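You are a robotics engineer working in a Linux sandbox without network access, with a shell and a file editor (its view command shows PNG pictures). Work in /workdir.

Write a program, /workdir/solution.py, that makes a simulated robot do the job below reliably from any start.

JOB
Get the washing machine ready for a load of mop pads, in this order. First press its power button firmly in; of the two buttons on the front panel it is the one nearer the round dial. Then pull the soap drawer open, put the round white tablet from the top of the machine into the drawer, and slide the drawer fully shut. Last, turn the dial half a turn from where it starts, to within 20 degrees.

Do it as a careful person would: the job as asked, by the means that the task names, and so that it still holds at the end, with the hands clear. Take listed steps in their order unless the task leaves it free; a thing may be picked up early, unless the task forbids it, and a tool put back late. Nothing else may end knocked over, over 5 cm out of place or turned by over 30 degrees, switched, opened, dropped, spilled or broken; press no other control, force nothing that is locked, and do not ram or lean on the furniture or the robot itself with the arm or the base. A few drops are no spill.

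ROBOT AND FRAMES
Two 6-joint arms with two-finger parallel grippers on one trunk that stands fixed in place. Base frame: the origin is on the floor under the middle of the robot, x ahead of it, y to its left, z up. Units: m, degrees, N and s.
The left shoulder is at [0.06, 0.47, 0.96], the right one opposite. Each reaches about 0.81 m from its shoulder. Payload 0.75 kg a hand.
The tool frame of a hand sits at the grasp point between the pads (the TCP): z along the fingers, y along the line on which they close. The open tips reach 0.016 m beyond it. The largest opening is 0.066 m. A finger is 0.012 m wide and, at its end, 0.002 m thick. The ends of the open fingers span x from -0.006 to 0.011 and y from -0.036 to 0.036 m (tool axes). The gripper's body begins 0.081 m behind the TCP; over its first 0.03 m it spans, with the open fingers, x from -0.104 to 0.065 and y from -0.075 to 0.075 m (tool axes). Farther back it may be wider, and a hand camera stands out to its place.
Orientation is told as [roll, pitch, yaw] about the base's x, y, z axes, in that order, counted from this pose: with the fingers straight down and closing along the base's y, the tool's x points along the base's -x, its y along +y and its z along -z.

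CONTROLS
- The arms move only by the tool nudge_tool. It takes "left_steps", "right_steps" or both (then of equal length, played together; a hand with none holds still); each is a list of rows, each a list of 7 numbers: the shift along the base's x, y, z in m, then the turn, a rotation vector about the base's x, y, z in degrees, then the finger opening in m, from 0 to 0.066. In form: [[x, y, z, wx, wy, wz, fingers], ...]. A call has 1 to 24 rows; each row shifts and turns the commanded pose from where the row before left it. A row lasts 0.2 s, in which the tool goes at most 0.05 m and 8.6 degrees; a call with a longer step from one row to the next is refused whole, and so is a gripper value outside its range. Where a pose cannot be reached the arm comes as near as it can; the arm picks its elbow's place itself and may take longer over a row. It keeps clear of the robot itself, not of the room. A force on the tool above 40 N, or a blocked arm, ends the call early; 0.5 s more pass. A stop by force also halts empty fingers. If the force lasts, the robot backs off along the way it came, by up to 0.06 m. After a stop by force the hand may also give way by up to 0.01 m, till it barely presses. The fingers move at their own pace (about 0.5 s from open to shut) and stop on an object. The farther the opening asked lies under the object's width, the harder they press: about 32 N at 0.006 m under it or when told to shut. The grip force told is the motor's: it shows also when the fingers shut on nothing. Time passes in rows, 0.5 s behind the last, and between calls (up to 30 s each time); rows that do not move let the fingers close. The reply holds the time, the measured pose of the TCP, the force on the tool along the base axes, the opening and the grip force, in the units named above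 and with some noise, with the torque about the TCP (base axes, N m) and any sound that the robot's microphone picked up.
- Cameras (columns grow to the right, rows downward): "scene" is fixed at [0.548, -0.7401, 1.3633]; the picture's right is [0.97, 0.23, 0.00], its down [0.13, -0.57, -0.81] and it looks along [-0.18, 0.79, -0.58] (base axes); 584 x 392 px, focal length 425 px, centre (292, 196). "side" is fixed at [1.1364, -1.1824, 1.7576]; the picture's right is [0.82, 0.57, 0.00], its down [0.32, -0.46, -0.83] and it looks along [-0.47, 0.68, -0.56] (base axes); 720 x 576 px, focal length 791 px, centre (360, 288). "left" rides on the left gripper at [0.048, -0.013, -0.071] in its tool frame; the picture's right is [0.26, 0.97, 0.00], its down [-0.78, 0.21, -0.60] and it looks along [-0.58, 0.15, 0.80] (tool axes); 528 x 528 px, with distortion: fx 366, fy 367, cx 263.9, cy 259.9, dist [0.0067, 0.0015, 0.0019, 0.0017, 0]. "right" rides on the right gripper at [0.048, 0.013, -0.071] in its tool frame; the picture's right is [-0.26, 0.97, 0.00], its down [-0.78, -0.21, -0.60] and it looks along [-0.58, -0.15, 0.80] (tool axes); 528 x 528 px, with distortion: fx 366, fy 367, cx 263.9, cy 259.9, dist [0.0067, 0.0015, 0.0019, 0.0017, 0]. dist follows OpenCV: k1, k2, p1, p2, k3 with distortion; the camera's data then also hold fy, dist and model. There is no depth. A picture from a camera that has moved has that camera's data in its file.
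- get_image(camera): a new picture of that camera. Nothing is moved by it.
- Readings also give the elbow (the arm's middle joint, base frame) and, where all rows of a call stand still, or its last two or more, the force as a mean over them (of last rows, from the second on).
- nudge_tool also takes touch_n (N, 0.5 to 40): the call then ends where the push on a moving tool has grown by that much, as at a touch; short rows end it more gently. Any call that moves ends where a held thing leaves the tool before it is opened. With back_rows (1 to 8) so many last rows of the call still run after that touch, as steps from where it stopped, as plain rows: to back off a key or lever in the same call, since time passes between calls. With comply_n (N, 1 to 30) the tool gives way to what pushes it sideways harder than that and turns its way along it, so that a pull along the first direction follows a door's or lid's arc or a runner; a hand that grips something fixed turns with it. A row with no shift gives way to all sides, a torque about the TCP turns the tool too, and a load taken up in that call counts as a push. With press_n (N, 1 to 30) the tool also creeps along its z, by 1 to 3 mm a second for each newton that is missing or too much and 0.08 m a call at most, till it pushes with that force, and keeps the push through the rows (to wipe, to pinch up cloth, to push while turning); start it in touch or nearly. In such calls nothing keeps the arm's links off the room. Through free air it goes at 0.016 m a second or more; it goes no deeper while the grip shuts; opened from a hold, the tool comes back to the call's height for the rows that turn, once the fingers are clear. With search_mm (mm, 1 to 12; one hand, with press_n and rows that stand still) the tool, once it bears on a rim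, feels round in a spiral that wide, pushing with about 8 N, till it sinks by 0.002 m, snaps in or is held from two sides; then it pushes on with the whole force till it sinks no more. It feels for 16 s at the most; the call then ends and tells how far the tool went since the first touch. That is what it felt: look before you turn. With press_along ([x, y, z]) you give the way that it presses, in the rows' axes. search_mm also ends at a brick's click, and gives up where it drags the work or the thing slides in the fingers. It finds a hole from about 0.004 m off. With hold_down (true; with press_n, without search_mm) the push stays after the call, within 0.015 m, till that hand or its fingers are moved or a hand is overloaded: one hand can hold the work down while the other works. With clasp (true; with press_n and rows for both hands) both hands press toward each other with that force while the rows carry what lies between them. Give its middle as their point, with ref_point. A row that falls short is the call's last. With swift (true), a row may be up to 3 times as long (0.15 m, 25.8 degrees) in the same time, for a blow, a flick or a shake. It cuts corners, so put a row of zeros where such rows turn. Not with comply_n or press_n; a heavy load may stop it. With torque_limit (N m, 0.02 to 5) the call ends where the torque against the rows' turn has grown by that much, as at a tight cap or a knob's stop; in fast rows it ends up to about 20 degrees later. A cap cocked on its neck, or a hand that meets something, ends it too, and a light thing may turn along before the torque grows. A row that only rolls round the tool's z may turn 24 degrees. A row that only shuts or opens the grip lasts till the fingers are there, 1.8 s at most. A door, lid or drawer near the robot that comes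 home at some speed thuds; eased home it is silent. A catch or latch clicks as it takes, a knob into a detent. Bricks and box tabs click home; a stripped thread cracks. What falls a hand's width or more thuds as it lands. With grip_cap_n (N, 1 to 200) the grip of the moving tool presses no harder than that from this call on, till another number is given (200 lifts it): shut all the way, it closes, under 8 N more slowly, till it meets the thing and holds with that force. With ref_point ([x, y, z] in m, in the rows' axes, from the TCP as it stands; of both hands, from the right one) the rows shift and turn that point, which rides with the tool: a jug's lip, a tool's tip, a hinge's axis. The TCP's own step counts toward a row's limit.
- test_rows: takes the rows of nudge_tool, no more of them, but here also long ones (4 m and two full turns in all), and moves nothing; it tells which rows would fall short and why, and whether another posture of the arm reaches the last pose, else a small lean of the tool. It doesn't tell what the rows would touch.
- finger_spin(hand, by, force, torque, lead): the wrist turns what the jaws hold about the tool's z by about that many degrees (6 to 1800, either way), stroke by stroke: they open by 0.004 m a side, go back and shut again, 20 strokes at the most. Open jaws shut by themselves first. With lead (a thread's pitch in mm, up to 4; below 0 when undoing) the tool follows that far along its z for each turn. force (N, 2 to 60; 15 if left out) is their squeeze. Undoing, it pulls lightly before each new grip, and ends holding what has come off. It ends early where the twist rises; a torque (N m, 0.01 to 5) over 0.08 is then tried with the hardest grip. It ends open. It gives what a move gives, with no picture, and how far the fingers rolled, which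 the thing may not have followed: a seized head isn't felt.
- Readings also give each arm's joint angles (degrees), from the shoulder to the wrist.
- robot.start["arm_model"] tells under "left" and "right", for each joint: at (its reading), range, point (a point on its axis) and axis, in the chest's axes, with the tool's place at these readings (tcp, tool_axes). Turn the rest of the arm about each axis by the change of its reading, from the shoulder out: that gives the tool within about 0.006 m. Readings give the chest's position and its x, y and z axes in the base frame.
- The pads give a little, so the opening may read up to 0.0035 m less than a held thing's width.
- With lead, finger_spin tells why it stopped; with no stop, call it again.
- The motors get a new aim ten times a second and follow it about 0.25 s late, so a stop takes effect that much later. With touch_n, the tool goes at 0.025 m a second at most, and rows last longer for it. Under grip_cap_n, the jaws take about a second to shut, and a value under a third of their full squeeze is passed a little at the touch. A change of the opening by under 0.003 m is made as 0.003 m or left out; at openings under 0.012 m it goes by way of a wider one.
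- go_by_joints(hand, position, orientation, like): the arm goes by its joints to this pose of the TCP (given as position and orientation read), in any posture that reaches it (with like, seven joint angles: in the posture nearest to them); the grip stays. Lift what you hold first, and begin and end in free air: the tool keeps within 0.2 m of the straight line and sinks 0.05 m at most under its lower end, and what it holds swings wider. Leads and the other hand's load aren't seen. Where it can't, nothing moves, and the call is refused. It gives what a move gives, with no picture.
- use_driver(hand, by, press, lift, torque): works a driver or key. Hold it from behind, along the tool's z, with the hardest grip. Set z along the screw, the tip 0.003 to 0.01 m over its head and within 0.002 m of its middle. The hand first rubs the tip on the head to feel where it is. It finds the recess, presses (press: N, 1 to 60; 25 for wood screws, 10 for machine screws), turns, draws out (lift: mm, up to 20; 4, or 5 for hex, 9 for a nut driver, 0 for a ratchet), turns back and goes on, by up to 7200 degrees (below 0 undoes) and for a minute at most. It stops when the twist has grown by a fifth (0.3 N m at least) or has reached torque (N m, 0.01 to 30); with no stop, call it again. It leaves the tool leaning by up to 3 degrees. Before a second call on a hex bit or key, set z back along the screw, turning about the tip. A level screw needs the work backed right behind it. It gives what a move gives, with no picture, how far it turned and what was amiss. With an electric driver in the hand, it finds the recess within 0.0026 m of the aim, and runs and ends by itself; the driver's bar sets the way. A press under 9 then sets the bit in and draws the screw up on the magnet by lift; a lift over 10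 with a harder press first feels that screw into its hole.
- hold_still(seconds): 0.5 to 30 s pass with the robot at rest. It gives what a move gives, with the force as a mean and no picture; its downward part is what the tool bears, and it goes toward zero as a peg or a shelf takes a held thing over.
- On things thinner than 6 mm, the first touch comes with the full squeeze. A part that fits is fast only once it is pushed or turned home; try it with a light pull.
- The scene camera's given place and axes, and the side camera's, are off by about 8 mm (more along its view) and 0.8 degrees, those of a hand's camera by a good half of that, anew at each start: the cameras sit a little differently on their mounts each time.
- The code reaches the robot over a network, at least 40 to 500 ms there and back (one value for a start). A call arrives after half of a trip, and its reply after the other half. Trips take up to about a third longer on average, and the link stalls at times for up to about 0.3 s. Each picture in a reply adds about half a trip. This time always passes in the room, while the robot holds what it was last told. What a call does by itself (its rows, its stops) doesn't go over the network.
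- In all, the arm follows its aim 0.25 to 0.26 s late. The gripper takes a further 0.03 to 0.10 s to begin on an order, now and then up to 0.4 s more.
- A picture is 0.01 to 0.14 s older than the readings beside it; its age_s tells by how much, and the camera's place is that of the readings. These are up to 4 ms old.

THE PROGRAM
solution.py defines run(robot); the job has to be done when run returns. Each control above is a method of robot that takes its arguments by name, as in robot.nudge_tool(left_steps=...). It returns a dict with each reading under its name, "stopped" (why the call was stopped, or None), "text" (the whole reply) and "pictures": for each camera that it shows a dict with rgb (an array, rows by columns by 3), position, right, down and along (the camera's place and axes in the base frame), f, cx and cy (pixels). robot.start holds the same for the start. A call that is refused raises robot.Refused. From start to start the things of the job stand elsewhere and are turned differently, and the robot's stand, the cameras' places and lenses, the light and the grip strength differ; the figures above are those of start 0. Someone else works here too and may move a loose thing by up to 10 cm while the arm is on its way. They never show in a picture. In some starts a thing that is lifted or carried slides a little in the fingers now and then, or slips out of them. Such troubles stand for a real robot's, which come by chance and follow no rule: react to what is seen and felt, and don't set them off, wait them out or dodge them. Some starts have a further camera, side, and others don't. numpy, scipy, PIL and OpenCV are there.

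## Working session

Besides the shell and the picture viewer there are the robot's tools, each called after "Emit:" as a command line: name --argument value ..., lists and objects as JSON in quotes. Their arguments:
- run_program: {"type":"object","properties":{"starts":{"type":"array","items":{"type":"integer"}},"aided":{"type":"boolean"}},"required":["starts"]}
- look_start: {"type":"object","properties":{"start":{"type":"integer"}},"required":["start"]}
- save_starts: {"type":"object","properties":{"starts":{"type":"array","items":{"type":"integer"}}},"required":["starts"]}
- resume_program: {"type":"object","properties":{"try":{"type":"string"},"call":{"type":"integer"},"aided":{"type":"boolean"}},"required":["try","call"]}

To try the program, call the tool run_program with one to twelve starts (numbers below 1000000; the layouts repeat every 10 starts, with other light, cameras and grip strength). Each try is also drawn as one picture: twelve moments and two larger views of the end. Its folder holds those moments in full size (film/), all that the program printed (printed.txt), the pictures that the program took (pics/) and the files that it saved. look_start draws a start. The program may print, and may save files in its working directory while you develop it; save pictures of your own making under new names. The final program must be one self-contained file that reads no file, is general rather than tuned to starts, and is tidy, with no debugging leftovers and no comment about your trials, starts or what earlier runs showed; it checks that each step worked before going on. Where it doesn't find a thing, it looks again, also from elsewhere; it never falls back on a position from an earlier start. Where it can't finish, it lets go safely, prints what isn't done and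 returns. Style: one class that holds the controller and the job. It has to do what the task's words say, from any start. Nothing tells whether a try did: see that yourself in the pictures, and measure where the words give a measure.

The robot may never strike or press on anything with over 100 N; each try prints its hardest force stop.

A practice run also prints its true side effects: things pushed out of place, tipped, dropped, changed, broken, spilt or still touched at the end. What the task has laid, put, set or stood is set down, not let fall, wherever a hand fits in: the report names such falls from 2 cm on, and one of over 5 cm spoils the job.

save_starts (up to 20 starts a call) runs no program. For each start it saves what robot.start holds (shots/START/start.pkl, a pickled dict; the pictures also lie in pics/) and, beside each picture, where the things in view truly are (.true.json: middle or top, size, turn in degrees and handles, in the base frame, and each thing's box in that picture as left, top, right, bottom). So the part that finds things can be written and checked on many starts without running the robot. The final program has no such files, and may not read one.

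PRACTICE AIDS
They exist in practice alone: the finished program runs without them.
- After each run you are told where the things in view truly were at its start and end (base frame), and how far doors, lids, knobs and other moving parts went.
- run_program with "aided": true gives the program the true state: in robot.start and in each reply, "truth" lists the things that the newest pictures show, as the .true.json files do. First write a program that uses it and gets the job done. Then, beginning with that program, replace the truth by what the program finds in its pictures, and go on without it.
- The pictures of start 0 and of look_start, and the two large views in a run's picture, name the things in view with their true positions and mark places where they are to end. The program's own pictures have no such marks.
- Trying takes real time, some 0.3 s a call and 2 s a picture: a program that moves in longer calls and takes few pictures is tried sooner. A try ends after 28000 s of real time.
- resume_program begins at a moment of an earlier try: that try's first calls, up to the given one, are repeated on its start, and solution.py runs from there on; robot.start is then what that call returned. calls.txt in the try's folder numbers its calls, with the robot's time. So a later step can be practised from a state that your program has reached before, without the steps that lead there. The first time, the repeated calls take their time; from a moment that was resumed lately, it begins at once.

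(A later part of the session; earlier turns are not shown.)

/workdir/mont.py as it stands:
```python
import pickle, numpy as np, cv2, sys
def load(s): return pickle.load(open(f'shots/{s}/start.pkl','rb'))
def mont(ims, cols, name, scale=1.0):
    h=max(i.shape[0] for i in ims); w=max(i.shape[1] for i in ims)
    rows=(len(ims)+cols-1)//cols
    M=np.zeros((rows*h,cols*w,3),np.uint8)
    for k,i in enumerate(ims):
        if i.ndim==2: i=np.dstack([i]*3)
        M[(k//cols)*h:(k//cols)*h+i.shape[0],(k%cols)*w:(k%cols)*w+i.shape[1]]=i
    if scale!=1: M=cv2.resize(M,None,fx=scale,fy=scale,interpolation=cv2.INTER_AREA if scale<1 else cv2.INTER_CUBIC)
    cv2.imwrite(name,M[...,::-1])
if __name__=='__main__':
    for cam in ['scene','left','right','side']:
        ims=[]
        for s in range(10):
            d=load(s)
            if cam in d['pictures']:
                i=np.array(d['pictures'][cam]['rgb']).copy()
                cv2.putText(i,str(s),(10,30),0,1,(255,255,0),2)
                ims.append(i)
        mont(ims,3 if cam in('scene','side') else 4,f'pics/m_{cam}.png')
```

```bash
cd /workdir; cat src/debug.py; cat ed.py sn.py ovm.py; ls runs
```

```text
# ---------------- development hooks ----------------
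import copy, pickle, time, traceback
np.set_printoptions(precision=3, suppress=True, linewidth=220)
_LOG, _SNAP, _DEPTH, _TRUTH = [], [], [0], {}


def _log(*a):
    _LOG.append("  " * _DEPTH[0] + " ".join(str(x) for x in a))


def _ang(T):
    z = T[:3, 2]; yaw = np.degrees(np.arctan2(-z[0], z[1])); pitch = np.degrees(-np.arcsin(np.clip(z[2], -1, 1)))
    return "[%s y%.0f p%.0f r%.0f]" % ((T[:3, 3] * 1000).round(1), yaw, pitch, spin_of(attitude(yaw, pitch, 0).T @ T[:3, :3])[2])


def _short(x):
    if isinstance(x, np.ndarray) and x.shape == (4, 4): return _ang(x)
    if isinstance(x, np.ndarray): return str(x) if x.size < 10 else "arr"
    if isinstance(x, Bag) and hasattr(x, "rgb"): return "view%s" % getattr(x, "n", "")
    if isinstance(x, Bag) and hasattr(x, "path"):
        k = min(2, len(x.path) - 1)
        return "plan(%s b%d ease%.2f worth%.2f %s q%s)" % (x.hand, x.bend, x.ease, x.worth, _ang(x.path[k]), x.q[k].round(0))
    if isinstance(x, Bag): return "bag"
    if isinstance(x, (list, tuple)) and len(x) > 4: return "list%d" % len(x)
    if isinstance(x, (list, tuple)): return "(" + ",".join(_short(y) for y in x) + ")"
    if isinstance(x, dict): return "dict"
    if isinstance(x, float): return "%.4f" % x
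    return str(x)


def _wrap(name, nested=True, after=None):
    f = getattr(WasherJob, name, None)
    if f is None: return
    def g(self, *a, **k):
        head = name + "(" + ", ".join(_short(x) for x in (a if len(a) < 5 else a[:1] + a[-1:])) + ")"
        if nested: _log(head, "t=%.0f" % self.reading["clock"]); _DEPTH[0] += 1
        try: r = f(self, *a, **k)
        finally:
            if nested: _DEPTH[0] -= 1
        extra = after(self, r, *a) if after else ""
        if not nested: _log(head, "->", _short(r), extra)
        elif r is not None or extra: _log("=", _short(r), extra)
        return r
    setattr(WasherJob, name, g)


def _state(self, r, hand, *a):
    F = self.machine[:3, :3].T @ self.reading[hand + "_contact_force"]
    return "at %s F%s w%.4f %s %s #%d" % (_ang(self.true_pose(hand)), F.round(1), self.width(hand), self.reading["stopped"] or "", self.reading.get("heard") or "", _CALLS[0])


def _reg(self, r, view):
    f = view.fit; s = "none" if f is None else "share %.2f len %.0f ch %s %s" % (f.share, f.length, f.change[:3].round(1), (f.change[3:] * 1000).round(1))
    if view.camera in HANDS: s += " err %s %s" % (self.arms[view.camera].error[:6].round(1), (self.arms[view.camera].error[6:] * 1000).round(0))
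    im = view.rgb.copy(); im[~view.free] = im[~view.free] * 0.7 + np.array([0, 0, 70])
    seen = self.sight(view, self.machine_model(), view.pose); good = set(f.seen.which[f.good]) if f else set()
    for a, b in zip(seen.which, seen.at): cv2.circle(im, tuple(int(round(q)) for q in b), 1, (0, 200, 0) if a in good else (255, 0, 0), -1)
    cv2.putText(im, "%s %s" % (view.n, r), (5, 20), 0, 0.6, (255, 255, 0), 2)
    cv2.imwrite("ov_%03d.jpg" % view.n, im[..., ::-1])
    return s


def _mark(self, view, best, axis, tag):
    im = view.rgb.copy(); B = np.linalg.inv(view.pose)
    for k in (-1, 1):
        for a in self.pixels(view, carried(B, self.ring(best.middle + k * 0.0092 * axis, axis, 0.0194, True, 0, 48)[:, :3])):
            cv2.circle(im, tuple(int(round(q)) for q in np.clip(a, -99, 999)), 1, (0, 200, 0), -1)
    cv2.putText(im, "%s tablet %.2f" % (view.n, best.score), (5, 20), 0, 0.6, (255, 255, 0), 2)
    cv2.imwrite("ov_%03dt.jpg" % view.n, im[..., ::-1])


_measure = WasherJob.measure_tablet
def _measure2(self, view, guess, axis, *a):
    best = _measure(self, view, guess, axis, *a)
    if a[1:]: _log("measure_tablet", view.n, best.middle * 1000, "from", guess * 1000, "%.2f" % best.score)
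    if view.camera in HANDS and best.score > getattr(view, "top", 0.6 if not a[1:] else -9):
        view.top = best.score; _mark(self, view, best, axis, "")
    return best
WasherJob.measure_tablet = _measure2


_view = WasherJob.view
def _view2(self, camera, picture=None):
    picture = picture or self.robot.get_image(camera=camera)["pictures"][camera]
    v = _view(self, camera, picture); v.n = len(_SNAP)
    pic = dict(picture); pic["rgb"] = cv2.imencode(".png", np.ascontiguousarray(picture["rgb"], np.uint8))[1].tobytes()
    _SNAP.append(dict(camera=camera, picture=pic, reading={k: x for k, x in self.reading.items() if k not in ("pictures", "truth", "arm_model")},
                      state=copy.deepcopy({k: x for k, x in vars(self).items() if k not in ("robot", "reading", "random")}), truth=copy.deepcopy(_TRUTH)))
    if "laundry tablet" in _TRUTH and _TRUTH.get("fresh"):
        B = np.linalg.inv(self.machine); t = _TRUTH["laundry tablet"]
        _log("   truth", v.n, "tablet", (carried(B, np.array(t["centre"])) * 1000).round(0), t["tilt"],
             [_TRUTH.get("washing machine " + n, {}).get("now") for n in ("power button", "soap drawer", "program dial")])
    return v
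WasherJob.view = _view2

for _n in ("glide", "grip", "go_by_joints"): _wrap(_n, False, _state)
_wrap("register", False, _reg)
_wrap("spot_tablet", False, lambda s, r, *a: getattr(s, "last_votes", ""))
_wrap("measure_drawer", False, lambda s, r, *a: [(round(float(o), 3), round(float(w), 2)) for o, w in sorted(getattr(s, "last_drawer", {}).items(), key=lambda i: -i[1])[:6]])
_wrap("display_is_lit", False, lambda s, r, *a: getattr(s, "last_lit", ""))
_wrap("pointer_angle", False, lambda s, r, *a: getattr(s, "last_pointer", ""))
for _n in ("find_mount", "plan_power", "plan_pull", "plan_push", "plan_tablet", "plan_stroke"): _wrap(_n, False)
for _n in ("find_machine", "survey_lid", "press_power", "open_drawer", "pull_drawer", "check_drawer", "shut_drawer", "find_tablet", "sight_tablet", "pick_tablet",
           "hand_over", "carry", "set_down", "tablet_is_in_drawer", "load_tablet", "turn_dial", "hands_clear", "press", "close_in", "go_to", "look_at", "let_go"): _wrap(_n)
_CALLS = [0]


class _Spy:
    def __init__(self, robot):
        self._r, self.start, self.Refused = robot, robot.start, robot.Refused
        self._truth(robot.start)

    def _truth(self, reply):
        _TRUTH["fresh"] = False
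        for t in reply.get("truth") or []:
            _TRUTH[t["name"]] = t
            if t["name"] == "laundry tablet": _TRUTH["fresh"] = True

    def __getattr__(self, name):
        f = getattr(self._r, name)
        def g(**k):
            _CALLS[0] += 1
            try: r = f(**k)
            except self._r.Refused as e:
                _log("REFUSED", name, str(e)[:300]); raise
            self._truth(r)
            if r.get("heard") and "click" not in str(r["heard"]): _log("HEARD", r["heard"]); print("heard", r["heard"], "#%d" % _CALLS[0])
            if r.get("stopped"): _log("STOPPED", r["stopped"]); print("stopped", str(r["stopped"])[:100], "#%d" % _CALLS[0])
            if "out of reach" in r["text"]: _log("REACH", r["text"][:300])
            return r
        return g


def run(robot):
    t = time.process_time()
    job = WasherJob(_Spy(robot))
    try:
        job.run()
    except Exception:
        print(traceback.format_exc()[-900:])
    finally:
        print("calls", _CALLS[0], "views", len(_SNAP), "clock %.0f cpu %.0f" % (job.reading["clock"], time.process_time() - t))
        open("log.txt", "w").write("\n".join(_LOG) + "\n")
        pickle.dump(_SNAP, open("snap.pkl", "wb"))
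def sub(p,a,b,n=1):
    p='src/'+p; s=open(p).read(); assert a in s,(p,a); open(p,'w').write(s.replace(a,b) if n==0 else s.replace(a,b,n))
def between(p,a,b,new):
    p='src/'+p; s=open(p).read(); i=s.index(a); k=s.index(b,i) if b else len(s); open(p,'w').write(s[:i]+new+s[k:])
import pickle,glob,cv2,copy,numpy as np
from types import SimpleNamespace as Bag
np.set_printoptions(precision=3,suppress=True,linewidth=200)
_C={}
def snaps(run):
    if run not in _C: _C[run]=pickle.load(open(f'runs/{run}/snap.pkl','rb'))
    return _C[run]
def at(S,run,n,view=True):
    """job as it stood when picture n was taken, and that view"""
    sn=snaps(run)[n]; rd=dict(sn['reading']); rd['pictures']={s['camera']:None for s in snaps(run)[:4]}
    j=S.WasherJob(Bag(start=rd)); vars(j).update(copy.deepcopy(sn['state']))
    if not view: return j
    p=dict(sn['picture']); p['rgb']=cv2.imdecode(np.frombuffer(p['rgb'],np.uint8),1)
    v=j.view(sn['camera'],p); v.n=n; v.truth=sn['truth']
    return j,v
import sys,glob,cv2
from mont import mont
# ovm.py RUN_START a b [cols] [scale]
run=glob.glob(f'runs/{sys.argv[1]}')[0]; a,b=int(sys.argv[2]),int(sys.argv[3])
fs=[f for f in sorted(glob.glob(run+'/ov_*.jpg')) if a<=int(f.split('ov_')[-1][:3])<=b]
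ims=[cv2.imread(f)[...,::-1] for f in fs]
ims=[cv2.resize(i,None,fx=528/i.shape[1],fy=528/i.shape[1]) for i in ims]
mont(ims,int(sys.argv[4]) if len(sys.argv)>4 else 3,'pics/m.png',float(sys.argv[5]) if len(sys.argv)>5 else 1.0)
002_start0
003_start0
004_start0
005_start0
006_start0
007_start1
007_start16
007_start4
008_start1
008_start3
008_start7
009_start0
010_start0
010_start2
010_start7
010_start8
011_start1
011_start2
011_start3
011_start4
011_start5
011_start7
011_start8
```

```bash
cd /workdir; ls runs/011_start8 | head -20; cut -c1-230 runs/011_start8/log.txt | sed -n 1,175p
```

```text
calls.txt
film
film.png
log.txt
ov_000.jpg
ov_001.jpg
ov_001t.jpg
ov_002.jpg
ov_003.jpg
ov_004.jpg
ov_005.jpg
ov_006.jpg
ov_007.jpg
ov_008.jpg
ov_009.jpg
ov_010.jpg
ov_011.jpg
ov_012.jpg
ov_013.jpg
ov_014.jpg
find_machine() t=0
  find_mount(right, dict) -> True 
  find_mount(left, dict) -> True 
     truth 0 tablet [ 692. -215.  860.] 0 [-0.0, 0.0, -0.0]
     truth 1 tablet [ 692. -215.  860.] 0 [-0.0, 0.0, -0.0]
     truth 2 tablet [ 692. -215.  860.] 0 [-0.0, 0.0, -0.0]
     truth 3 tablet [ 692. -215.  860.] 0 [-0.0, 0.0, -0.0]
  survey_lid((view0,view1,view2,view3)) t=0
    register(view0) -> False share 0.77 len 157 ch [-0.3  0.4 -0. ] [-1.6 -1.5 -2.1]
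    register(view1) -> True share 0.86 len 1722 ch [-0.6  0.6  0.9] [ 2.2 -6.6  4. ] err [ 0.2 -0.4 -0.1  0.9  0.4 -0.6] [-3. -2.  0.]
    register(view2) -> True share 0.92 len 1703 ch [-1.4  2.3 -4.4] [-9.1 -6.5  3.7] err [ 0.2 -0.2 -0.  -0.4  2.9 -4.1] [-0.  1.  1.]
    register(view3) -> True share 0.69 len 1863 ch [ 0.3  0.2 -0.1] [-0.4  3.1  0.8]
    spot_tablet((view0,view1,view2,view3), 0.8500, (-0.3000,0), (0.3000,0.5520)) -> [0.167 0.024 0.86 ] [('side', 1.32, array([169.1,  26.5, 859.1])), ('right', 1.13, array([167. ,  24.5, 859.7])), ('scene', 0.8, array([180.2,  25
press_power() t=0
  plan_power() -> plan(right b1 ease1.00 worth0.83 [[155.  -20.2 765.3] y-0 p12 r0] q[  35.   63.   81. -134.   49.  154.]) 
  close_in(plan(right b1 ease1.00 worth0.83 [[155.  -20.2 765.3] y-0 p12 r0] q[  35.   63.   81. -134.   49.  154.])) t=0
    go_to(plan(right b1 ease1.00 worth0.83 [[155.  -20.2 765.3] y-0 p12 r0] q[  35.   63.   81. -134.   49.  154.])) t=0
      go_by_joints(left, [  0. -15.  95.   0.  90.   0.]) -> True at [[-516.3 -300.4 1122.1] y2 p83 r7] F[ 0.  11.5  5.8] w0.0659   #2
      go_by_joints(right, [  43.788   47.549  107.374 -129.806   60.175  160.559]) -> True at [[ 154.7 -127.1  808.7] y-0 p12 r0] F[-2.2  1.   4.1] w0.0659   #4
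       truth 4 tablet [170.  31. 860.] 0 [-0.0, 0.0, -0.0]
    register(view4) -> True share 0.96 len 1937 ch [-0.2 -0.4  0.1] [ 0.7  0.9 -3.1] err [ 0.1 -0.2 -0.2  0.8  0.2 -0.9] [-2. -2. -1.]
    glide(right, [[155.  -69.1 775.7] y-0 p12 r0]) -> True at [[154.1 -68.9 776. ] y0 p12 r0] F[  6.6 -10.8   8.9] w0.0659   #6
       truth 5 tablet [170.  31. 860.] 0 [-0.0, 0.0, -0.0]
    register(view5) -> True share 0.91 len 1977 ch [ 0.   0.1 -0.2] [-0.2  0.6  0.5] err [ 0.  -0.2 -0.2  0.9  0.2 -0.9] [-2. -1. -1.]
  = view5 
  grip(right, 0) -> 0.0000 at [[154.1 -67.1 776.4] y0 p12 r0] F[ 3.3 -6.8  6.9] w0.0000   #8
  press(right, [[155.  -20.2 765.3] y-0 p12 r0], 0.0140) t=22
    glide(right, [[155.  -31.2 765.3] y-0 p12 r0]) -> True at [[155.3 -31.4 765.1] y0 p12 r0] F[  6.3 -12.2   9.9] w0.0000   #9
    glide(right, [[155.  -28.2 765.3] y-0 p12 r0]) -> True at [[154.  -28.6 765.3] y-0 p12 r-0] F[  8.5 -12.6  10.4] w0.0000   #10
    glide(right, [[155.  -26.2 765.3] y-0 p12 r0]) -> True at [[154.7 -27.1 764.6] y0 p12 r-0] F[  6.1 -12.1   9.6] w0.0000   #11
    glide(right, [[155.  -24.2 765.3] y-0 p12 r0]) -> True at [[154.4 -24.5 765.3] y0 p12 r-0] F[  8.2 -12.7   8.5] w0.0000   #12
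    glide(right, [[155.  -22.2 765.3] y-0 p12 r0]) -> True at [[154.5 -22.5 765.3] y0 p12 r-0] F[  7.3 -13.4   9.2] w0.0000   #13
    glide(right, [[155.  -21.2 765.3] y-0 p12 r0]) -> True at [[154.7 -22.2 765. ] y0 p12 r0] F[ 4.9 -8.9  7. ] w0.0000   #14
    glide(right, [[155.  -20.2 765.3] y-0 p12 r0]) -> True at [[154.  -19.8 765.5] y0 p12 r-0] F[  8.6 -10.4   9.7] w0.0000   #15
    glide(right, [[155.  -19.2 765.3] y-0 p12 r0]) -> True at [[154.5 -19.6 764.5] y-0 p12 r-0] F[ 7.  -9.6  9.1] w0.0000   #16
    glide(right, [[155.  -18.2 765.3] y-0 p12 r0]) -> True at [[156.1 -18.4 765.3] y-0 p12 r-0] F[ 2.1 -3.7  5.5] w0.0000   #17
    glide(right, [[155.  -17.2 765.3] y-0 p12 r0]) -> True at [[154.9 -16.9 765.9] y-0 p12 r0] F[  8.1 -16.    9.6] w0.0000  click #18
    glide(right, [[155.  -16.2 765.3] y-0 p12 r0]) -> True at [[154.9 -16.5 765.9] y-0 p12 r0] F[  7.6 -14.7   9. ] w0.0000   #19
    glide(right, [[155.  -15.2 765.3] y-0 p12 r0]) -> True at [[154.5 -15.8 764.7] y-0 p12 r0] F[  9.8 -19.4  14. ] w0.0000   #20
    glide(right, [[155.  -14.2 765.3] y-0 p12 r0]) -> True at [[154.4 -15.5 764.4] y-0 p12 r0] F[ 13.1 -25.6  13.7] w0.0000   #21
  = True 
  glide(right, [[155.  -40.2 765.3] y-0 p12 r0], [[155.  -69.1 775.7] y-0 p12 r0]) -> True at [[155.2 -69.2 773. ] y0 p12 r-0] F[ -7.5  10.9 -12.7] w0.0000   #22
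  grip(right, 0.0660) -> 0.0659 at [[155.5 -69.2 774.7] y0 p12 r-0] F[ -6.9   9.  -12.6] w0.0659   #23
  glide(right, [[ 155.  -127.8  808.2] y-0 p12 r0]) -> True at [[ 155.1 -127.1  805.8] y0 p12 r-0] F[ -6.6   9.4 -12.4] w0.0659   #24
     truth 6 tablet [170.  31. 860.] 0 [-0.0, 0.0, -0.0]
  register(view6) -> True share 0.96 len 1974 ch [ 0.1 -0.1  0.1] [-0.4 -0.2 -0.7] err [ 0.  -0.1 -0.3  0.8  0.3 -0.9] [-2. -1. -2.]
  display_is_lit(view6) -> True (2730, array([ 35., 221., 248.]))
open_drawer() t=41
  pull_drawer() t=41
    plan_pull() -> plan(left b1 ease1.00 worth0.80 [[-222.3  -23.4  754.8] y-14 p8 r-90] q[  32.   65.   83. -156.   49.  -98.]) 
    close_in(plan(left b1 ease1.00 worth0.80 [[-222.3  -23.4  754.8] y-14 p8 r-90] q[  32.   65.   83. -156.   49.  -98.])) t=41
      go_to(plan(left b1 ease1.00 worth0.80 [[-222.3  -23.4  754.8] y-14 p8 r-90] q[  32.   65.   83. -156.   49.  -98.])) t=41
        go_by_joints(right, [  0. -15.  95.   0.  90.   0.]) -> True at [[ 422.4 -293.8 1120.7] y4 p80 r4] F[-1.7  1.9 -7.2] w0.0659   #27
        go_by_joints(left, [  36.69    50.655  109.108 -153.926   60.439  -94.658]) -> True at [[-243.9 -109.2  796.9] y-14 p8 r-90] F[1.1 1.1 5. ] w0.0659   #30
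         truth 7 tablet [170.  31. 860.] 0 [-0.0, 0.0, -0.0]
      register(view7) -> True share 0.92 len 1262 ch [-1.3  0.8  0.1] [-3.5 -4.1 -3.9] err [ 0.1 -0.   0.6 -0.2  2.1 -4.4] [-2.  1.  4.]
      glide(left, [[-233.1  -66.6  761.1] y-14 p8 r-90]) -> True at [[-232.1  -66.9  762.5] y-14 p8 r-90] F[ -5.  -10.8   9.4] w0.0659   #32
         truth 8 tablet [170.  31. 860.] 0 [-0.0, 0.0, -0.0]
      register(view8) -> True share 0.99 len 1352 ch [0.  0.1 0.1] [-0.4  1.1 -1. ] err [ 0.1  0.   0.6 -0.2  2.1 -4.4] [-2.  1.  3.]
    = view8 
    grip(left, 0.0480) -> 0.0481 at [[-232.8  -64.9  760.8] y-14 p8 r-90] F[-3.6 -7.5  9. ] w0.0481   #34
    glide(left, [[-222.3  -31.4  754.8] y-14 p8 r-90]) -> True at [[-223.6  -30.4  754.5] y-14 p8 r-90] F[ -5.9 -11.5   9.2] w0.0481   #35
    glide(left, [[-222.3  -23.4  754.8] y-14 p8 r-90]) -> True at [[-222.9  -25.3  753.5] y-14 p8 r-90] F[-11.4 -20.1  10.9] w0.0483   #36
    grip(left, 0) -> 0.0246 at [[-222.   -23.3  756.3] y-14 p8 r-90] F[-11.4 -22.6  13.6] w0.0246   #37
    glide(left, [[-222.   -58.3  756.3] y-14 p8 r-90]) -> True at [[-221.9  -56.2  757.2] y-14 p7 r-90] F[  7.   12.7 -14.3] w0.0246   #38
    glide(left, [[-221.9  -91.2  757.2] y-14 p7 r-90]) -> True at [[-221.9  -89.   757.1] y-14 p7 r-90] F[  5.2  10.6 -14. ] w0.0243   #39
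    glide(left, [[-221.9 -124.   757.1] y-14 p7 r-90]) -> True at [[-222.  -120.8  757.3] y-14 p7 r-90] F[  5.4  10.8 -15.5] w0.0243   #40
    glide(left, [[-222.  -155.8  757.3] y-14 p7 r-90]) -> True at [[-222.  -152.7  757.3] y-14 p7 r-90] F[  6.5   8.7 -14.3] w0.0243   #41
    glide(left, [[-222.  -187.7  757.3] y-14 p7 r-90]) -> True at [[-222.2 -185.   757.4] y-13 p6 r-90] F[  4.6   7.1 -15.5] w0.0243   #42
    glide(left, [[-222.2 -213.3  757.4] y-13 p6 r-90]) -> True at [[-222.1 -210.1  757.6] y-13 p5 r-90] F[  4.4   6.7 -14.3] w0.0240   #43
    grip(left, 0.0480) -> 0.0478 at [[-219.6 -213.4  757.9] y-14 p6 r-90] F[  3.9   4.5 -13.9] w0.0478   #44
    glide(left, [[-226.2 -240.4  760.6] y-14 p6 r-90]) -> True at [[-222.8 -239.1  761.1] y-14 p5 r-90] F[  4.8   4.8 -14.2] w0.0478   #45
  check_drawer((right,left)) t=74
    look_at((right,left), [-0.19  -0.103  0.8  ], the drawer) t=74
      go_to(plan(left b1 ease1.00 worth0.78 [[-190.  -184.8  932.4] y-0 p75 r0] q[ 42.  29.  74. -11.  63.  50.])) t=74
        glide(left, [[-222.8 -230.6  865.6] y-14 p5 r-90]) -> True at [[-221.9 -229.8  864.2] y-14 p6 r-90] F[  5.5   3.6 -12.3] w0.0478   #46
        grip(left, 0.0660) -> 0.0659 at [[-222.  -229.9  864. ] y-14 p6 r-90] F[  5.7   3.7 -12.3] w0.0659   #47
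        glide(left, [[-222.  -238.4  872.5] y-14 p6 r-90]) -> True at [[-221.6 -237.4  871.7] y-14 p6 r-90] F[  6.6   5.2 -13.4] w0.0659   #48
        go_by_joints(left, [  52.719   25.452  124.473 -137.11    62.117  -89.799]) -> True at [[-201.8 -209.8  935.6] y-15 p3 r-105] F[-1.4 -2.5 -9.5] w0.0659   #49
        go_by_joints(left, [ 41.734  29.268  73.663 -10.714  63.467  49.92 ]) -> True at [[-190.2 -184.5  931.8] y0 p75 r0] F[-12.1 -13.3  -2.1] w0.0659   #51
         truth 9 tablet [170.  31. 860.] 0 [-0.0, 0.1867, -0.0]
      register(view9) -> True share 0.96 len 2547 ch [0.2 0.  0.1] [-1.3  1.5  0.7] err [-0.1 -0.   0.5 -0.4  2.1 -4.4] [-1.  1.  3.]
    = view9 
    measure_drawer(view9) -> 0.1860 [(0.186, 3.42), (0.188, 2.65), (0.19, 1.62), (0.202, 0.71), (0.2, -0.37), (0.138, -0.44)]
  = view9 
load_tablet() t=84
  pick_tablet() t=84
    find_tablet() t=84
         truth 10 tablet [170.  31. 860.] 0 [-0.0, 0.1867, -0.0]
         truth 11 tablet [170.  31. 860.] 0 [-0.0, 0.1867, -0.0]
         truth 12 tablet [170.  31. 860.] 0 [-0.0, 0.1867, -0.0]
         truth 13 tablet [170.  31. 860.] 0 [-0.0, 0.1867, -0.0]
      survey_lid((view10,view11,view12,view13)) t=84
        register(view10) -> True share 0.73 len 905 ch [-0.2  0.3 -0.3] [-6.9  2.3 -1.3]
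        register(view11) -> True share 0.96 len 859 ch [-0.4  0.1 -0.2] [ 0.9 -1.3  3.2] err [-0.1 -0.  -0.6  0.9  0.9 -0.8] [-3. -2.  0.]
        register(view12) -> True share 0.97 len 2564 ch [-0.  0. -0.] [ 0.1  0.4 -0.1] err [-0.1  0.   0.5 -0.4  2.1 -4.4] [-1.  1.  3.]
        register(view13) -> True share 0.75 len 2437 ch [0.4 0.2 0. ] [-0.2  2.5 -0.5]
        spot_tablet((view10,view11,view12,view13), 0.8500, (-0.3000,0), (0.3000,0.5520)) -> [0.169 0.026 0.859] [('side', 1.34, array([169.4,  26.3, 859.5])), ('scene', 0.8, array([163.2,  20.8, 860.7])), ('right', 0.45, array([27
    plan_tablet() -> plan(right b1 ease1.00 worth0.65 [[169.4  22.1 870.7] y-0 p55 r0] q[ 27.  54.  47. -21.  48.  36.]) 
    go_to(plan(right b1 ease1.00 worth0.65 [[169.4  22.1 870.7] y-0 p55 r0] q[ 27.  54.  47. -21.  48.  36.])) t=84
      go_by_joints(left, [  0. -15.  95.   0.  90.   0.]) -> True at [[-518.6 -298.6 1120.9] y3 p82 r7] F[ 0.5 10.5  6. ] w0.0659   #58
      go_by_joints(right, [ 28.058  43.118  52.913 -20.204  53.47   35.714]) -> True at [[168.6  -8.  945.4] y-0 p55 r-0] F[ 10.6 -20.3  -1.6] w0.0659   #60
    sight_tablet(right) t=93
         truth 14 tablet [170.  31. 860.] 0 [-0.0, 0.1867, -0.0]
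      register(view14) -> True share 0.93 len 776 ch [0.  0.2 0.1] [-2.9 -1.6 -0.7] err [ 0.2  0.  -0.6  1.   0.8 -0.5] [-3. -2. -0.]
      spot_tablet((view14), 0.8500, (-0.3000,0), (0.3000,0.5520)) -> [0.166 0.024 0.862] [('right', 1.25, array([165.6,  24.2, 862.1])), ('right', 0.63, array([198.8, 283.6, 860.4])), ('right', 0.62, array([227.9, 284.7, 859.6])),
    = True 
    glide(right, [[165.6  -8.7 914.3] y-0 p55 r0]) -> True at [[165.5  -9.1 914.3] y0 p55 r0] F[-1.   4.   5.7] w0.0659   #62
    sight_tablet(right) t=95
         truth 15 tablet [170.  31. 860.] 0 [-0.0, 0.1867, -0.0]
      register(view15) -> True share 0.94 len 1425 ch [ 0.2 -0.2  0.2] [ 0.4 -0.2 -1.8] err [ 0.2  0.2 -0.6  0.8  0.6 -0.6] [-4. -2. -0.]
      spot_tablet((view15), 0.8500, (-0.3000,0), (0.3000,0.5520)) -> [0.166 0.025 0.86 ] [('right', 0.96, array([166.3,  24.5, 860.1])), ('right', 0.57, array([177. , 151.8, 859.8])), ('right', 0.48, array([183.5, 201.5, 860.1])),
    = True 
    glide(right, [[166.3  14.6 879.5] y-0 p55 r0]) -> True at [[167.   11.2 877.8] y-0 p55 r-0] F[ 10.9 -21.9   1.3] w0.0659   #64
    glide(right, [[166.3  14.6 879.5] y-0 p55 r0]) -> True at [[166.6  15.1 878.8] y0 p55 r0] F[ 12.7 -24.4   0.1] w0.0659   #65
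    glide(right, [[166.3  20.4 871.3] y-0 p55 r0]) -> True at [[165.   20.9 871.4] y-0 p55 r-0] F[ 12.  -26.6  -0.2] w0.0659   #66
    grip(right, 0) -> 0.0383 at [[166.6  21.9 871.5] y-0 p55 r-0] F[ 11.2 -20.5   0.4] w0.0383   #67
    glide(right, [[166.3  20.4 906.3] y-0 p55 r0]) -> True at [[166.8  21.1 903.9] y-1 p55 r-0] F[-0.8  1.5 -8.6] w0.0383   #68
  = right 
  hand_over(right) t=103
    grip(left, 0.0660) -> 0.0659 at [[-519.2 -301.2 1120.4] y3 p83 r7] F[0.1 5.8 1.8] w0.0659   #69
    glide(right, [[166.7  21.3 916.8] y-1 p55 r-0]) -> True at [[166.4  21.5 916.5] y-0 p55 r-0] F[-0.6  1.8 -8.8] w0.0383   #70
    go_by_joints(right, [ 25.85   38.752  51.504 -16.3    57.142  34.063]) -> True at [[185.4  -9.5 991.2] y3 p55 r6] F[-14.1  25.8   3.5] w0.0383   #71
    go_by_joints(right, [ 42.204   6.578 112.127 106.144  21.56   19.357]) -> True at [[  13.9 -260.2 1036.9] y65 p20 r135] F[-9.8 12.6 -4. ] w0.0383   #73
    go_by_joints(left, [ 31.635  18.569 103.108 102.5    59.03  108.797]) -> True at [[-105.7 -259.1 1046.6] y-91 p6 r132] F[0.6 0.9 5.7] w0.0659   #75
       truth 16 tablet [   6. -251. 1033.] 95 [-0.0, 0.1867, -0.0]
    measure_tablet 16 [  -1.988 -257.313 1036.531] from [   2.737 -258.952 1036.094] 1.27
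    glide(left, [[ -60.9 -258.5 1040.6] y-91 p6 r132]) -> True at [[ -61.5 -259.3 1038.7] y-91 p6 r132] F[-9.3 -9.7  0.9] w0.0659   #77
    glide(left, [[ -60.9 -258.5 1040.6] y-91 p6 r132]) -> True at [[ -59.7 -258.9 1040.2] y-91 p6 r132] F[ -8.3 -12.1   1.8] w0.0659   #78
       truth 17 tablet [   6. -252. 1033.] 95 [-0.0, 0.1867, -0.0]
    measure_tablet 17 [   0.043 -257.719 1036.692] from [  -1.988 -257.313 1036.531] 1.16
    glide(left, [[ -34.  -259.3 1038.2] y-91 p6 r132]) -> True at [[ -33.  -258.9 1036.9] y-91 p6 r132] F[ -9.9 -10.2   1.5] w0.0659   #80
    glide(left, [[  -9.2 -259.8 1035.6] y-91 p6 r132]) -> True at [[  -9.3 -259.2 1035.1] y-91 p6 r132] F[-11.6 -11.    1.3] w0.0659   #81
    grip(left, 0) -> 0.0383 at [[  -7.8 -260.1 1035.9] y-91 p6 r132] F[ -8.8 -11.5   0.3] w0.0383   #82
    grip(right, 0.0660) -> 0.0659 at [[  15.3 -260.9 1037. ] y65 p21 r135] F[ 0.1  0.6 -1.9] w0.0659   #83
    glide(right, [[  66.1 -284.8 1058.1] y65 p21 r135]) -> True at [[  65.8 -284.1 1056.3] y65 p21 r135] F[-10.6  10.1  -3.1] w0.0659   #84
  = left 
  set_down(plan(left b1 ease0.70 worth0.60 [[-228.1  -93.   800.7] y-90 p82 r0] q[ 27.  56.  49.   8.  69. -61.])) t=126
    carry(plan(left b1 ease0.70 worth0.60 [[-228.1  -93.   800.7] y-90 p82 r0] q[ 27.  56.  49.   8.  69. -61.])) t=126
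      glide(right, [[  77.8 -284.1 1056.3] y65 p21 r135]) -> True at [[  78.  -284.6 1055.3] y65 p21 r135] F[-10.8   9.9  -2.2] w0.0659   #85
      go_by_joints(right, [  0. -15.  95.   0.  90.   0.]) -> True at [[ 421.4 -295.1 1122.2] y6 p80 r5] F[-1.1  3.8 -7. ] w0.0659   #87
      go_by_joints(left, [42.546 37.295 62.309 37.282 66.348 13.99 ]) -> True at [[ -47.2 -257.2  944.3] y-111 p53 r-89] F[9.8 9.5 2. ] w0.0383   #89
      go_by_joints(left, [ 27.239  51.776  42.198   7.574  79.801 -59.074]) -> True at [[-228.9  -94.5  858.5] y-105 p83 r-15] F[15.  28.1 -0.7] w0.0383   #90
       truth 18 tablet [-227.  -87.  844.] 174 [-0.0, 0.1867, -0.0]
    register(view18) -> True share 0.87 len 1483 ch [ 0.4  0.2 -0.3] [-1.9  3.2 -0.9] err [-0.2  0.1  0.5 -0.7  1.9 -4.9] [0. 1. 3.]
    glide(left, [[-228.1  -93.   835.7] y-90 p82 r0]) -> True at [[-227.5  -93.5  834.4] y-89 p82 r1] F[14.8 27.5  0.4] w0.0383   #92
       truth 19 tablet [-222.  -88.  822.] 173 [-0.0, 0.1867, -0.0]
    register(view19) -> True share 0.84 len 1488 ch [0. 0. 0.] [-0.   0.5 -0.1] err [-0.2  0.1  0.4 -0.7  1.9 -4.9] [1. 1. 3.]
    glide(left, [[-228.1  -93.   800.7] y-90 p82 r0]) -> True at [[-229.2  -92.8  800.1] y-91 p82 r-1] F[1.8 2.2 4.5] w0.0383   #94
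    glide(left, [[-223.2  -93.   766. ] y-90 p82 r0]) -> True at [[-223.   -93.3  765.9] y-90 p82 r1] F[-11.2 -21.1   3.7] w0.0383   #95
    grip(left, 0.0490) -> 0.0494 at [[-222.   -91.4  765.5] y-87 p82 r3] F[-2.1 -1.1  3. ] w0.0494   #96
    glide(left, [[-228.1  -93.   800.7] y-90 p82 r0], [[-228.1  -93.   835.7] y-90 p82 r0], [[-228.1  -93.   880.7] y-90 p82 r0]) -> True at [[-228.9  -93.   881.9] y-89 p82 r1] F[ 0.8  0.8 -6.8] w0.0494   #97
  tablet_is_in_drawer(left) t=149
    look_at((left), (90,100)) t=149
      go_to(plan(left b1 ease1.00 worth0.74 [[-227.  -147.2  930. ] y-0 p90 r0] q[33. 40. 54.  1. 84. 38.])) t=149
        grip(left, 0.0660) -> 0.0659 at [[-228.8  -92.5  883.2] y-87 p82 r2] F[ 1.6  3.7 -6.8] w0.0659   #98
        go_by_joints(left, [32.863 39.972 54.129  0.743 83.5   37.622]) -> True at [[-226.6 -147.8  930.4] y155 p90 r155] F[13.9 22.5  1.6] w0.0659   #100
         truth 20 tablet [-217.  -87.  751.] 180 [-0.0, 0.1867, -0.0]
      register(view20) -> True share 0.93 len 1764 ch [-0.4 -0.1  0.2] [ 1.3 -3.2  1.2] err [-0.1 -0.1  0.5 -0.4  2.2 -4.6] [-1.  1.  2.]
    = view20 
    spot_tablet((view20), 0.7410, [-0.262 -0.156], [-0.192 -0.016]) -> [-0.221 -0.095  0.751] [('left', 1.38, array([-220.6,  -94.9,  751.1])), ('left', 0.34, array([-205. , -135.6,  749.9]))]
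  = True 
shut_drawer() t=153
  plan_push() -> plan(left b1 ease1.00 worth0.85 [[-185.  -16.  804.] y-0 p15 r0] q[  40.   61.   71. -115.   42.  141.]) 
  go_to(plan(left b1 ease1.00 worth0.85 [[-185.  -16.  804.] y-0 p15 r0] q[  40.   61.   71. -115.   42.  141.])) t=153
    go_by_joints(left, [ 48.523  30.659  79.05  -69.996  80.913 102.099]) -> True at [[-277.  -139.9 1015.1] y42 p22 r12] F[14.7 12.7 -2.7] w0.0659   #103
    go_by_joints(left, [ 56.057  28.103  88.723 -70.416  67.491 123.832]) -> True at [[-205.9 -178.9  974.4] y23 p26 r-8] F[14.6  9.3 -4.3] w0.0659   #104
    go_by_joints(left, [  63.498   36.551  114.014 -105.759   61.988  155.743]) -> True at [[-184.9 -241.8  853.9] y0 p16 r-0] F[1.5 0.7 3.8] w0.0659   #105
     truth 21 tablet [-217.  -87.  751.] 180 [-0.0, 0.1867, -0.0]
  register(view21) -> True share 0.72 len 479 ch [-0.4 -0.   0. ] [-0.9 -0.7 -1.1] err [-0.1 -0.1  0.6 -0.3  1.9 -4.5] [-0.  1.  3.]
  grip(left, 0) -> 0.0000 at [[-185.1 -243.2  850.9] y-0 p16 r-0] F[3.2 2.4 4.2] w0.0000   #107
  glide(left, [[-185. -222.  804.] y-0 p15 r0]) -> True at [[-184.3 -221.7  805.2] y-0 p15 r-0] F[-7.3 -4.7  7.1] w0.0000   #108
  glide(left, [[-185.  -31.  804.] y-0 p15 r0]) -> True at [[-183.2  -32.9  802.4] y-0 p15 r-0] F[ -9.2 -14.    8.1] w0.0000   #110
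  press(left, [[-185.  -16.  804.] y-0 p15 r0], 0.0160) t=170
    glide(left, [[-185.  -27.  804.] y-0 p15 r0]) -> True at [[-183.3  -28.8  801.9] y-0 p15 r0] F[ -7.7 -12.9   7.7] w0.0000   #111
```

```bash
cd /workdir; for r in runs/01[01]*; do echo == $r; grep -A22 " press(" $r/log.txt | grep -v register | awk '/press\(/{printf "\n"} /glide/{match($0,/at \[\[[^]]*\]/); a=substr($0,RSTART+5,RLENGTH-6); split(a,b," "); match($0,/F\[[^]]*\]/); f=substr($0,RSTART+2,RLENGTH-3); split(f,g," "); c=($0~/click/)?"c":""; s=($0~/force/)?"S":""; printf "%s:%.0f(%.0f)%s%s ", b[2], -g[2], sqrt(g[1]^2+g[2]^2+g[3]^2), c, s} /= /{printf "| "}'; echo; done | cut -c1-330
```

```text
== runs/010_start0

-34.:13(17) -27.1:13(18) -25.6:12(18) -24.1:8(11) -22.3:13(17) -21.:13(19) -19.7:13(18) -18.5:14(20) -17.5:17(22)c -16.7:25(31) -16.5:31(38) | -68.1:-11(18) -126.8:-10(17) 
-29.4:14(17) -28.9:14(15) -28.7:13(15) -26.8:15(16) -23.8:16(17) -21.2:15(16) -20.2:13(15) -18.3:14(15)c -17.2:21(23) -17.:28(31) -17.1:20(22)S | -59.8:-12(16) 
== runs/010_start2

-30.7:16(20) -26.7:16(20) -25.1:17(21) -21.9:17(21) -21.1:13(17) -20.2:17(20) -19.2:16(19) -17.:18(22) -15.9:18(21)c -14.9:21(25) -14.9:29(33) -16.2:-3(5)S | -53.9:-15(21) -110.4:-14(18) 
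== runs/010_start7

-32.5:13(18) -28.6:14(20) -25.6:13(18) -24.2:14(19) -23.7:12(16) -21.2:14(20) -20.5:13(18) -19.2:13(17) -17.5:17(22) -15.8:15(20)c -15.4:22(27) -14.8:32(38) | -70.6:-12(19) -127.4:-10(18) 
== runs/010_start8

-32.8:12(17) -28.5:13(18) -26.1:12(17) -25.2:12(17) -23.2:14(18) -20.9:11(15) -19.4:15(19) -19.1:13(18) -17.5:18(24)c -17.:30(37) | -68.4:-12(18) -125.7:-10(17) 
== runs/011_start1

-31.:14(19) -27.6:15(21) -26.:16(21) -25.:14(19) -21.6:16(20) -21.4:14(19) -20.7:14(19) -19.4:14(19) -18.4:14(18) -17.3:15(20) -17.:14(19) -16.3:13(16) -14.9:18(23)c -14.5:20(25) -14.1:28(34) | -68.5:-13(20) -125.9:-10(18) 
-27.9:17(18) -27.4:4(10) -26.5:1(11) -23.3:17(19) -21.6:14(17) -20.8:17(18) -18.1:16(17)c -17.4:22(23) -17.2:27(29) -17.:28(31) | -65.5:-14(17) | 
== runs/011_start2

-29.9:17(21) -26.6:17(20) -24.2:17(20) -22.:17(21) -20.3:15(18) -18.8:17(21) -18.3:17(21) -17.4:16(19) -16.7:15(19) -16.2:18(22)c -15.2:19(22) -14.6:23(27) -14.1:31(36) | -62.1:-14(21) -115.2:-12(16) 
-28.5:16(18) -25.1:17(19) -23.2:16(17) -21.5:14(17) -19.3:16(18)c -18.1:17(19) -17.8:23(26) -17.7:30(32) | -67.1:-12(17) | | 
== runs/011_start3

-29.6:13(19) -28.3:14(18) -26.5:14(19) -23.9:14(19) -23.2:4(8) -21.5:2(8) -20.7:5(8) -20.3:12(19) -18.6:14(19) -17.3:15(20) -17.:16(21) -16.1:15(20)c -16.2:9(12) -15.:16(22) -14.8:20(25) -14.6:25(31) | -69.4:-12(19) -127.7:-10(18) 
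-27.4:16(17) -24.:15(17) -21.4:14(16) -19.7:15(17) -18.:21(23)c -17.8:30(32) | -68.3:-13(18) | | 
== runs/011_start4

-32.3:14(18) -28.5:14(19) -26.:15(20) -24.1:14(20) -21.7:15(20) -20.9:-5(11) -19.9:14(19) -18.9:14(18) -18.3:6(8) -16.9:15(20)c -16.9:9(11) -16.3:20(24) -15.7:33(39) | -67.6:-13(20) -126.1:-10(18) 
-28.7:14(15) -27.4:17(18) -23.1:17(18) -20.9:11(13) -18.5:12(14)c -18.2:27(29) | -67.7:-13(17) | | 
== runs/011_start5

-31.3:17(21) -27.2:18(21) -24.7:18(21) -22.8:18(22) -19.4:18(21) -19.1:11(14) -18.2:18(22) -17.6:8(10) -17.:4(7) -15.7:20(24)c -15.9:18(22) -15.:23(27) -14.9:28(33) -16.2:-2(4)S | -66.5:-16(21) -118.6:-13(17) 
-27.9:18(20) -24.5:17(19) -21.9:14(16) -21.:18(20) -18.4:17(19) -17.9:15(17) -17.1:16(18)c -16.4:27(29) -16.3:38(40) | -16.3:10(10)S -57.:-14(18) | 
== runs/011_start7

-31.6:14(19) -28.1:12(18) -25.6:13(17) -23.7:14(19) -21.4:13(18) -21.1:11(14) -20.6:12(19) -19.6:4(8) -16.7:6(8) -16.5:-9(15) -16.3:14(20) -15.7:-1(11)c -15.:8(10) -14.8:9(11) -14.2:29(37) | -68.1:-12(20) -127.5:-9(17) 
-27.7:15(17) -25.9:16(17) -22.7:15(16) -21.4:14(17) -19.2:15(17)c -18.3:24(26) -18.2:29(31) | -68.1:-12(17) | | 
== runs/011_start8

-31.4:12(17) -28.6:13(18) -27.1:12(17) -24.5:13(17) -22.5:13(18) -22.2:9(12) -19.8:10(17) -19.6:10(15) -18.4:4(7) -16.9:16(20)c -16.5:15(19) -15.8:19(26) -15.5:26(32) | -69.2:-11(18) -127.1:-9(17) 
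-28.8:13(17) -27.5:13(19) -24.3:13(19) -21.6:13(18) -19.8:22(28)c -19.7:29(37) | -69.3:-12(20) -77.2:-11(18) | | 
```

```bash
cd /workdir; grep -n "turn_dial" -A32 runs/011_start3/log.txt | cut -c1-220; for r in runs/011*; do echo == $r; grep -A200 "^turn_dial" $r/log.txt | grep -E "plan_stroke|pointer_angle|grip\(" | cut -c1-170 | head -9; done
```

```text
176:turn_dial() t=163
177-  plan_stroke(180) -> plan(right b1 ease1.00 worth0.96 [[  0.  -20.5 776. ] y-0 p-0 r30] q[  29.   61.   97.  159.   67. -144.]) 
178-  close_in(plan(right b1 ease1.00 worth0.96 [[  0.  -20.5 776. ] y-0 p-0 r30] q[  29.   61.   97.  159.   67. -144.])) t=163
179-    go_to(plan(right b1 ease1.00 worth0.96 [[  0.  -20.5 776. ] y-0 p-0 r30] q[  29.   61.   97.  159.   67. -144.])) t=163
180-      go_by_joints(right, [ 39.822  38.499 101.32   92.476  71.316 -76.323]) -> True at [[-256.2 -108.3  902.9] y69 p9 r63] F[-1.5  3.5  4.5] w0.0657   #104
181-      go_by_joints(right, [  31.11    44.214  113.463  112.549   70.115 -111.294]) -> True at [[-163.5 -108.5  836.5] y45 p7 r48] F[1.  2.7 5. ] w0.0657   #105
182-      go_by_joints(right, [  24.398   57.376  116.741  155.118   82.148 -148.231]) -> True at [[   0.2 -108.7  777.3] y0 p-0 r30] F[1.2 5.7 3.7] w0.0657   #106
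183-       truth 21 tablet [-215.  100.  751.] 0 [-0.0, -0.0, -0.0]
184-    register(view21) -> True share 0.89 len 2211 ch [-1.3  0.1  0.4] [ 0.  -4.2 -4.8] err [-0.2  0.5 -0.6  3.3  1.1  0.6] [-2. -6.  3.]
185-    glide(right, [[  0.  -60.5 776. ] y-0 p-0 r30]) -> True at [[  1.1 -61.8 778.3] y-0 p-0 r30] F[-2.6 -9.7 10.8] w0.0657   #108
186-    glide(right, [[  0.  -60.5 776. ] y-0 p-0 r30]) -> True at [[ -0.1 -60.8 776.4] y-0 p0 r30] F[-1.4 -9.8  9.8] w0.0657   #109
187-       truth 22 tablet [-215.  100.  751.] 0 [-0.0, -0.0, -0.0]
188-    register(view22) -> True share 0.86 len 1984 ch [-0.2  0.2 -0.2] [-0.  -0.3 -0.4] err [-0.2  0.5 -0.5  3.4  1.   0.6] [-2. -6.  3.]
189-  = view22 
190-     truth 23 tablet [-215.  100.  751.] 0 [-0.0, -0.0, -0.0]
191-  register(view23) -> True share 0.88 len 2038 ch [-0.1  0.1 -0.1] [-0.1 -0.1 -0. ] err [-0.2  0.5 -0.4  3.5  1.   0.6] [-3. -6.  3.]
192-  pointer_angle(view23) -> -0.8234 (np.int64(51), np.float64(50.98059740145818))
193-  glide(right, [[  0.  -28.5 776. ] y-0 p-0 r30]) -> True at [[ -0.9 -28.9 774.5] y-0 p0 r30] F[ -2.6 -11.   10. ] w0.0657   #112
194-  glide(right, [[  0.  -20.5 776. ] y-0 p-0 r30]) -> True at [[  1.1 -19.7 775.4] y0 p0 r30] F[ -1.7 -11.    9.9] w0.0657   #113
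195-  grip(right, 0) -> 0.0513 at [[ -1.2 -19.2 776.1] y0 p-0 r30] F[ -6.  -17.6  13.7] w0.0513   #114
196-  glide(right, [[  1.2 -19.2 775.9] y-0 p0 r-150]) -> True at [[ -2.5 -18.5 773.9] y0 p0 r-150] F[ -3.6 -17.8  -4.3] w0.0510  click, click #116
197-  STOPPED stopped in row 1 (right hand): the force on the tool passed its limit at 40 N (the readings are from after the stop); the commanded pose is now the measured one
198-  grip(right, 0.0660) -> 0.0648 at [[ -4.1 -18.2 775. ] y1 p-0 r-150] F[ -3.7 -13.    4.2] w0.0648 stopped in row 1 (right hand): the force on the tool passed its limit at 40 N (the readings are from after the stop);
199-  glide(right, [[ -3.7 -58.2 774.9] y1 p-0 r-150]) -> True at [[ -3.2 -60.3 768.5] y0 p1 r-150] F[  2.3  10.5 -14.9] w0.0654   #118
200-     truth 24 tablet [-215.  100.  751.] 0 [-0.0, -0.0, 179.3]
201-  register(view24) -> True share 0.88 len 2103 ch [0.3 0.4 0.1] [1.7 1.7 1.2] err [-0.2  0.4 -0.7  3.4  1.   1.2] [-2. -6.  3.]
202-  pointer_angle(view24) -> 178.7660 (np.int64(94), np.float64(93.89938401361938))
203-hands_clear() t=191
204-  glide(right, [[ -1.9 -70.5 770.4] y0 p0 r-150], [[ -1.9 -82.5 770.4] y0 p0 r-150]) -> True at [[ -1.1 -83.4 767.2] y0 p1 r-150] F[  2.9   9.5 -15. ] w0.0654   #120
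205-  go_by_joints(right, [ 24.542  52.692 112.795 157.394  85.299  28.219]) -> True at [[ 18.5 -81.6 838.6] y-1 p-10 r-155] F[  2.7   8.9 -13.8] w0.0654   #121
206-  go_by_joints(right, [  0. -15.  95.   0.  90.   0.]) -> True at [[  99.5 -382.2 1125.1] y-24 p80 r22] F[ 0.2  2.6 -7.8] w0.0654   #124
== runs/011_start1
  plan_stroke(180) -> plan(right b1 ease1.00 worth0.96 [[  0.  -20.5 776. ] y-0 p-0 r30] q[  27.   62.   96.  160.   68. -143.]) 
  pointer_angle(view33) -> -0.8934 (np.int64(75), np.float64(74.9444015508918))
  grip(right, 0) -> 0.0509 at [[ -0.8 -20.2 775.4] y-0 p-0 r30] F[ -4.7 -19.7  12. ] w0.0509   #142
  grip(right, 0.0660) -> 0.0657 at [[  1.6 -20.4 775.2] y-0 p0 r-150] F[-1.4 -3.5 -7.5] w0.0657   #145
  pointer_angle(view34) -> 178.9112 (np.int64(90), np.float64(89.90632155751683))
== runs/011_start2
  plan_stroke(180) -> plan(right b1 ease0.86 worth0.82 [[  0.  -20.5 776. ] y-0 p-0 r15] q[  29.   66.   83.  162.   60. -156.]) 
  pointer_angle(view23) -> -0.9500 (np.int64(40), np.float64(39.98783211297879))
  grip(right, 0) -> 0.0508 at [[ -0.8 -19.8 774.4] y0 p-0 r15] F[ -2.7 -14.7   9. ] w0.0508   #110
  grip(right, 0.0660) -> 0.0657 at [[  1.  -20.5 776.4] y-0 p1 r-165] F[-0.6  3.4 -8. ] w0.0657   #113
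  pointer_angle(view24) -> -179.5913 (np.int64(93), np.float64(92.89609647823909))
== runs/011_start3
  plan_stroke(180) -> plan(right b1 ease1.00 worth0.96 [[  0.  -20.5 776. ] y-0 p-0 r30] q[  29.   61.   97.  159.   67. -144.]) 
  pointer_angle(view23) -> -0.8234 (np.int64(51), np.float64(50.98059740145818))
  grip(right, 0) -> 0.0513 at [[ -1.2 -19.2 776.1] y0 p-0 r30] F[ -6.  -17.6  13.7] w0.0513   #114
  grip(right, 0.0660) -> 0.0648 at [[ -4.1 -18.2 775. ] y1 p-0 r-150] F[ -3.7 -13.    4.2] w0.0648 stopped in row 1 (right hand): the force on the tool passed its limit a
  pointer_angle(view24) -> 178.7660 (np.int64(94), np.float64(93.89938401361938))
== runs/011_start4
  plan_stroke(180) -> plan(right b1 ease1.00 worth0.96 [[  0.  -20.5 776. ] y-0 p-0 r30] q[  27.   62.   94.  160.   70. -142.]) 
  pointer_angle(view23) -> -1.4418 (np.int64(43), np.float64(42.98924756841417))
  grip(right, 0) -> 0.0507 at [[ -1.5 -20.1 775.1] y0 p-0 r30] F[ -3.2 -16.9  10. ] w0.0507   #114
  grip(right, 0.0660) -> 0.0657 at [[  0.8 -19.9 777.7] y-0 p0 r-150] F[  1.9   6.2 -10.7] w0.0657   #117
  pointer_angle(view24) -> 179.0901 (np.int64(100), np.float64(99.86174853335086))
== runs/011_start5
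  plan_stroke(180) -> plan(right b-1 ease0.99 worth0.95 [[  0.  -20.5 776. ] y-0 p-0 r-150] q[  30.   65.   85.  -18.  -63. -144.]) 
  pointer_angle(view23) -> 1.5504 (np.int64(89), np.float64(88.90256031762924))
  grip(right, 0) -> 0.0508 at [[  0.4 -20.4 774.4] y0 p0 r-150] F[ -1.7 -15.7   8.4] w0.0508   #119
  grip(right, 0.0660) -> 0.0658 at [[ -1.4 -19.9 781.1] y0 p-0 r30] F[  2.8  11.4 -12.4] w0.0658   #122
  pointer_angle(view24) -> -179.6586 (np.int64(82), np.float64(81.93537162345517))
== runs/011_start7
  plan_stroke(180) -> plan(right b-1 ease1.00 worth0.96 [[  0.  -20.5 776. ] y-0 p-0 r-150] q[  26.   61.   97.  -17.  -70. -146.]) 
  pointer_angle(view23) -> 1.6405 (np.int64(89), np.float64(88.91526986916155))
  grip(right, 0) -> 0.0508 at [[  0.  -20.  775.5] y0 p0 r-150] F[ -1.8 -13.6  11.3] w0.0508   #118
  grip(right, 0.0660) -> 0.0659 at [[  1.4 -19.1 777. ] y-1 p-1 r30] F[-2.2 -9.8  8.7] w0.0659   #121
  pointer_angle(view24) -> 179.7349 (np.int64(83), np.float64(82.93206456860004))
== runs/011_start8
  plan_stroke(180) -> plan(right b-1 ease0.61 worth-0.14 [[  3.1 -19.2 781.4] y17 p26 r34] q[ 42.  66.  55.  85. -23. -39.]) 
  pointer_angle(view25) -> 0.1587 (np.int64(63), np.float64(62.96917606723438))
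  grip(right, 0) -> 0.0508 at [[  1.6 -18.6 782.1] y17 p26 r34] F[ 5.7 -9.8  8.7] w0.0508   #134
  grip(right, 0.0660) -> 0.0656 at [[  4.3 -18.9 779.1] y27 p15 r65] F[ 1.8 -2.8  1.1] w0.0656   #136
  pointer_angle(view26) -> 30.5250 (np.int64(80), np.float64(79.93575150903821))
  plan_stroke(149.6338) -> plan(right b-1 ease0.48 worth-0.29 [[  3.6 -18.5 782.2] y21 p31 r36] q[ 40.  66.  53. 104. -18. -58.]) 
  grip(right, 0) -> 0.0513 at [[  2.6 -17.6 782.7] y20 p31 r35] F[ 5.2 -7.1  8. ] w0.0513   #147
  grip(right, 0.0660) -> 0.0659 at [[  5.4 -18.7 778.5] y34 p14 r73] F[ 1.6 -1.5 -0.2] w0.0659   #149
  pointer_angle(view29) -> 68.0834 (np.int64(84), np.float64(83.92593775691587))
```

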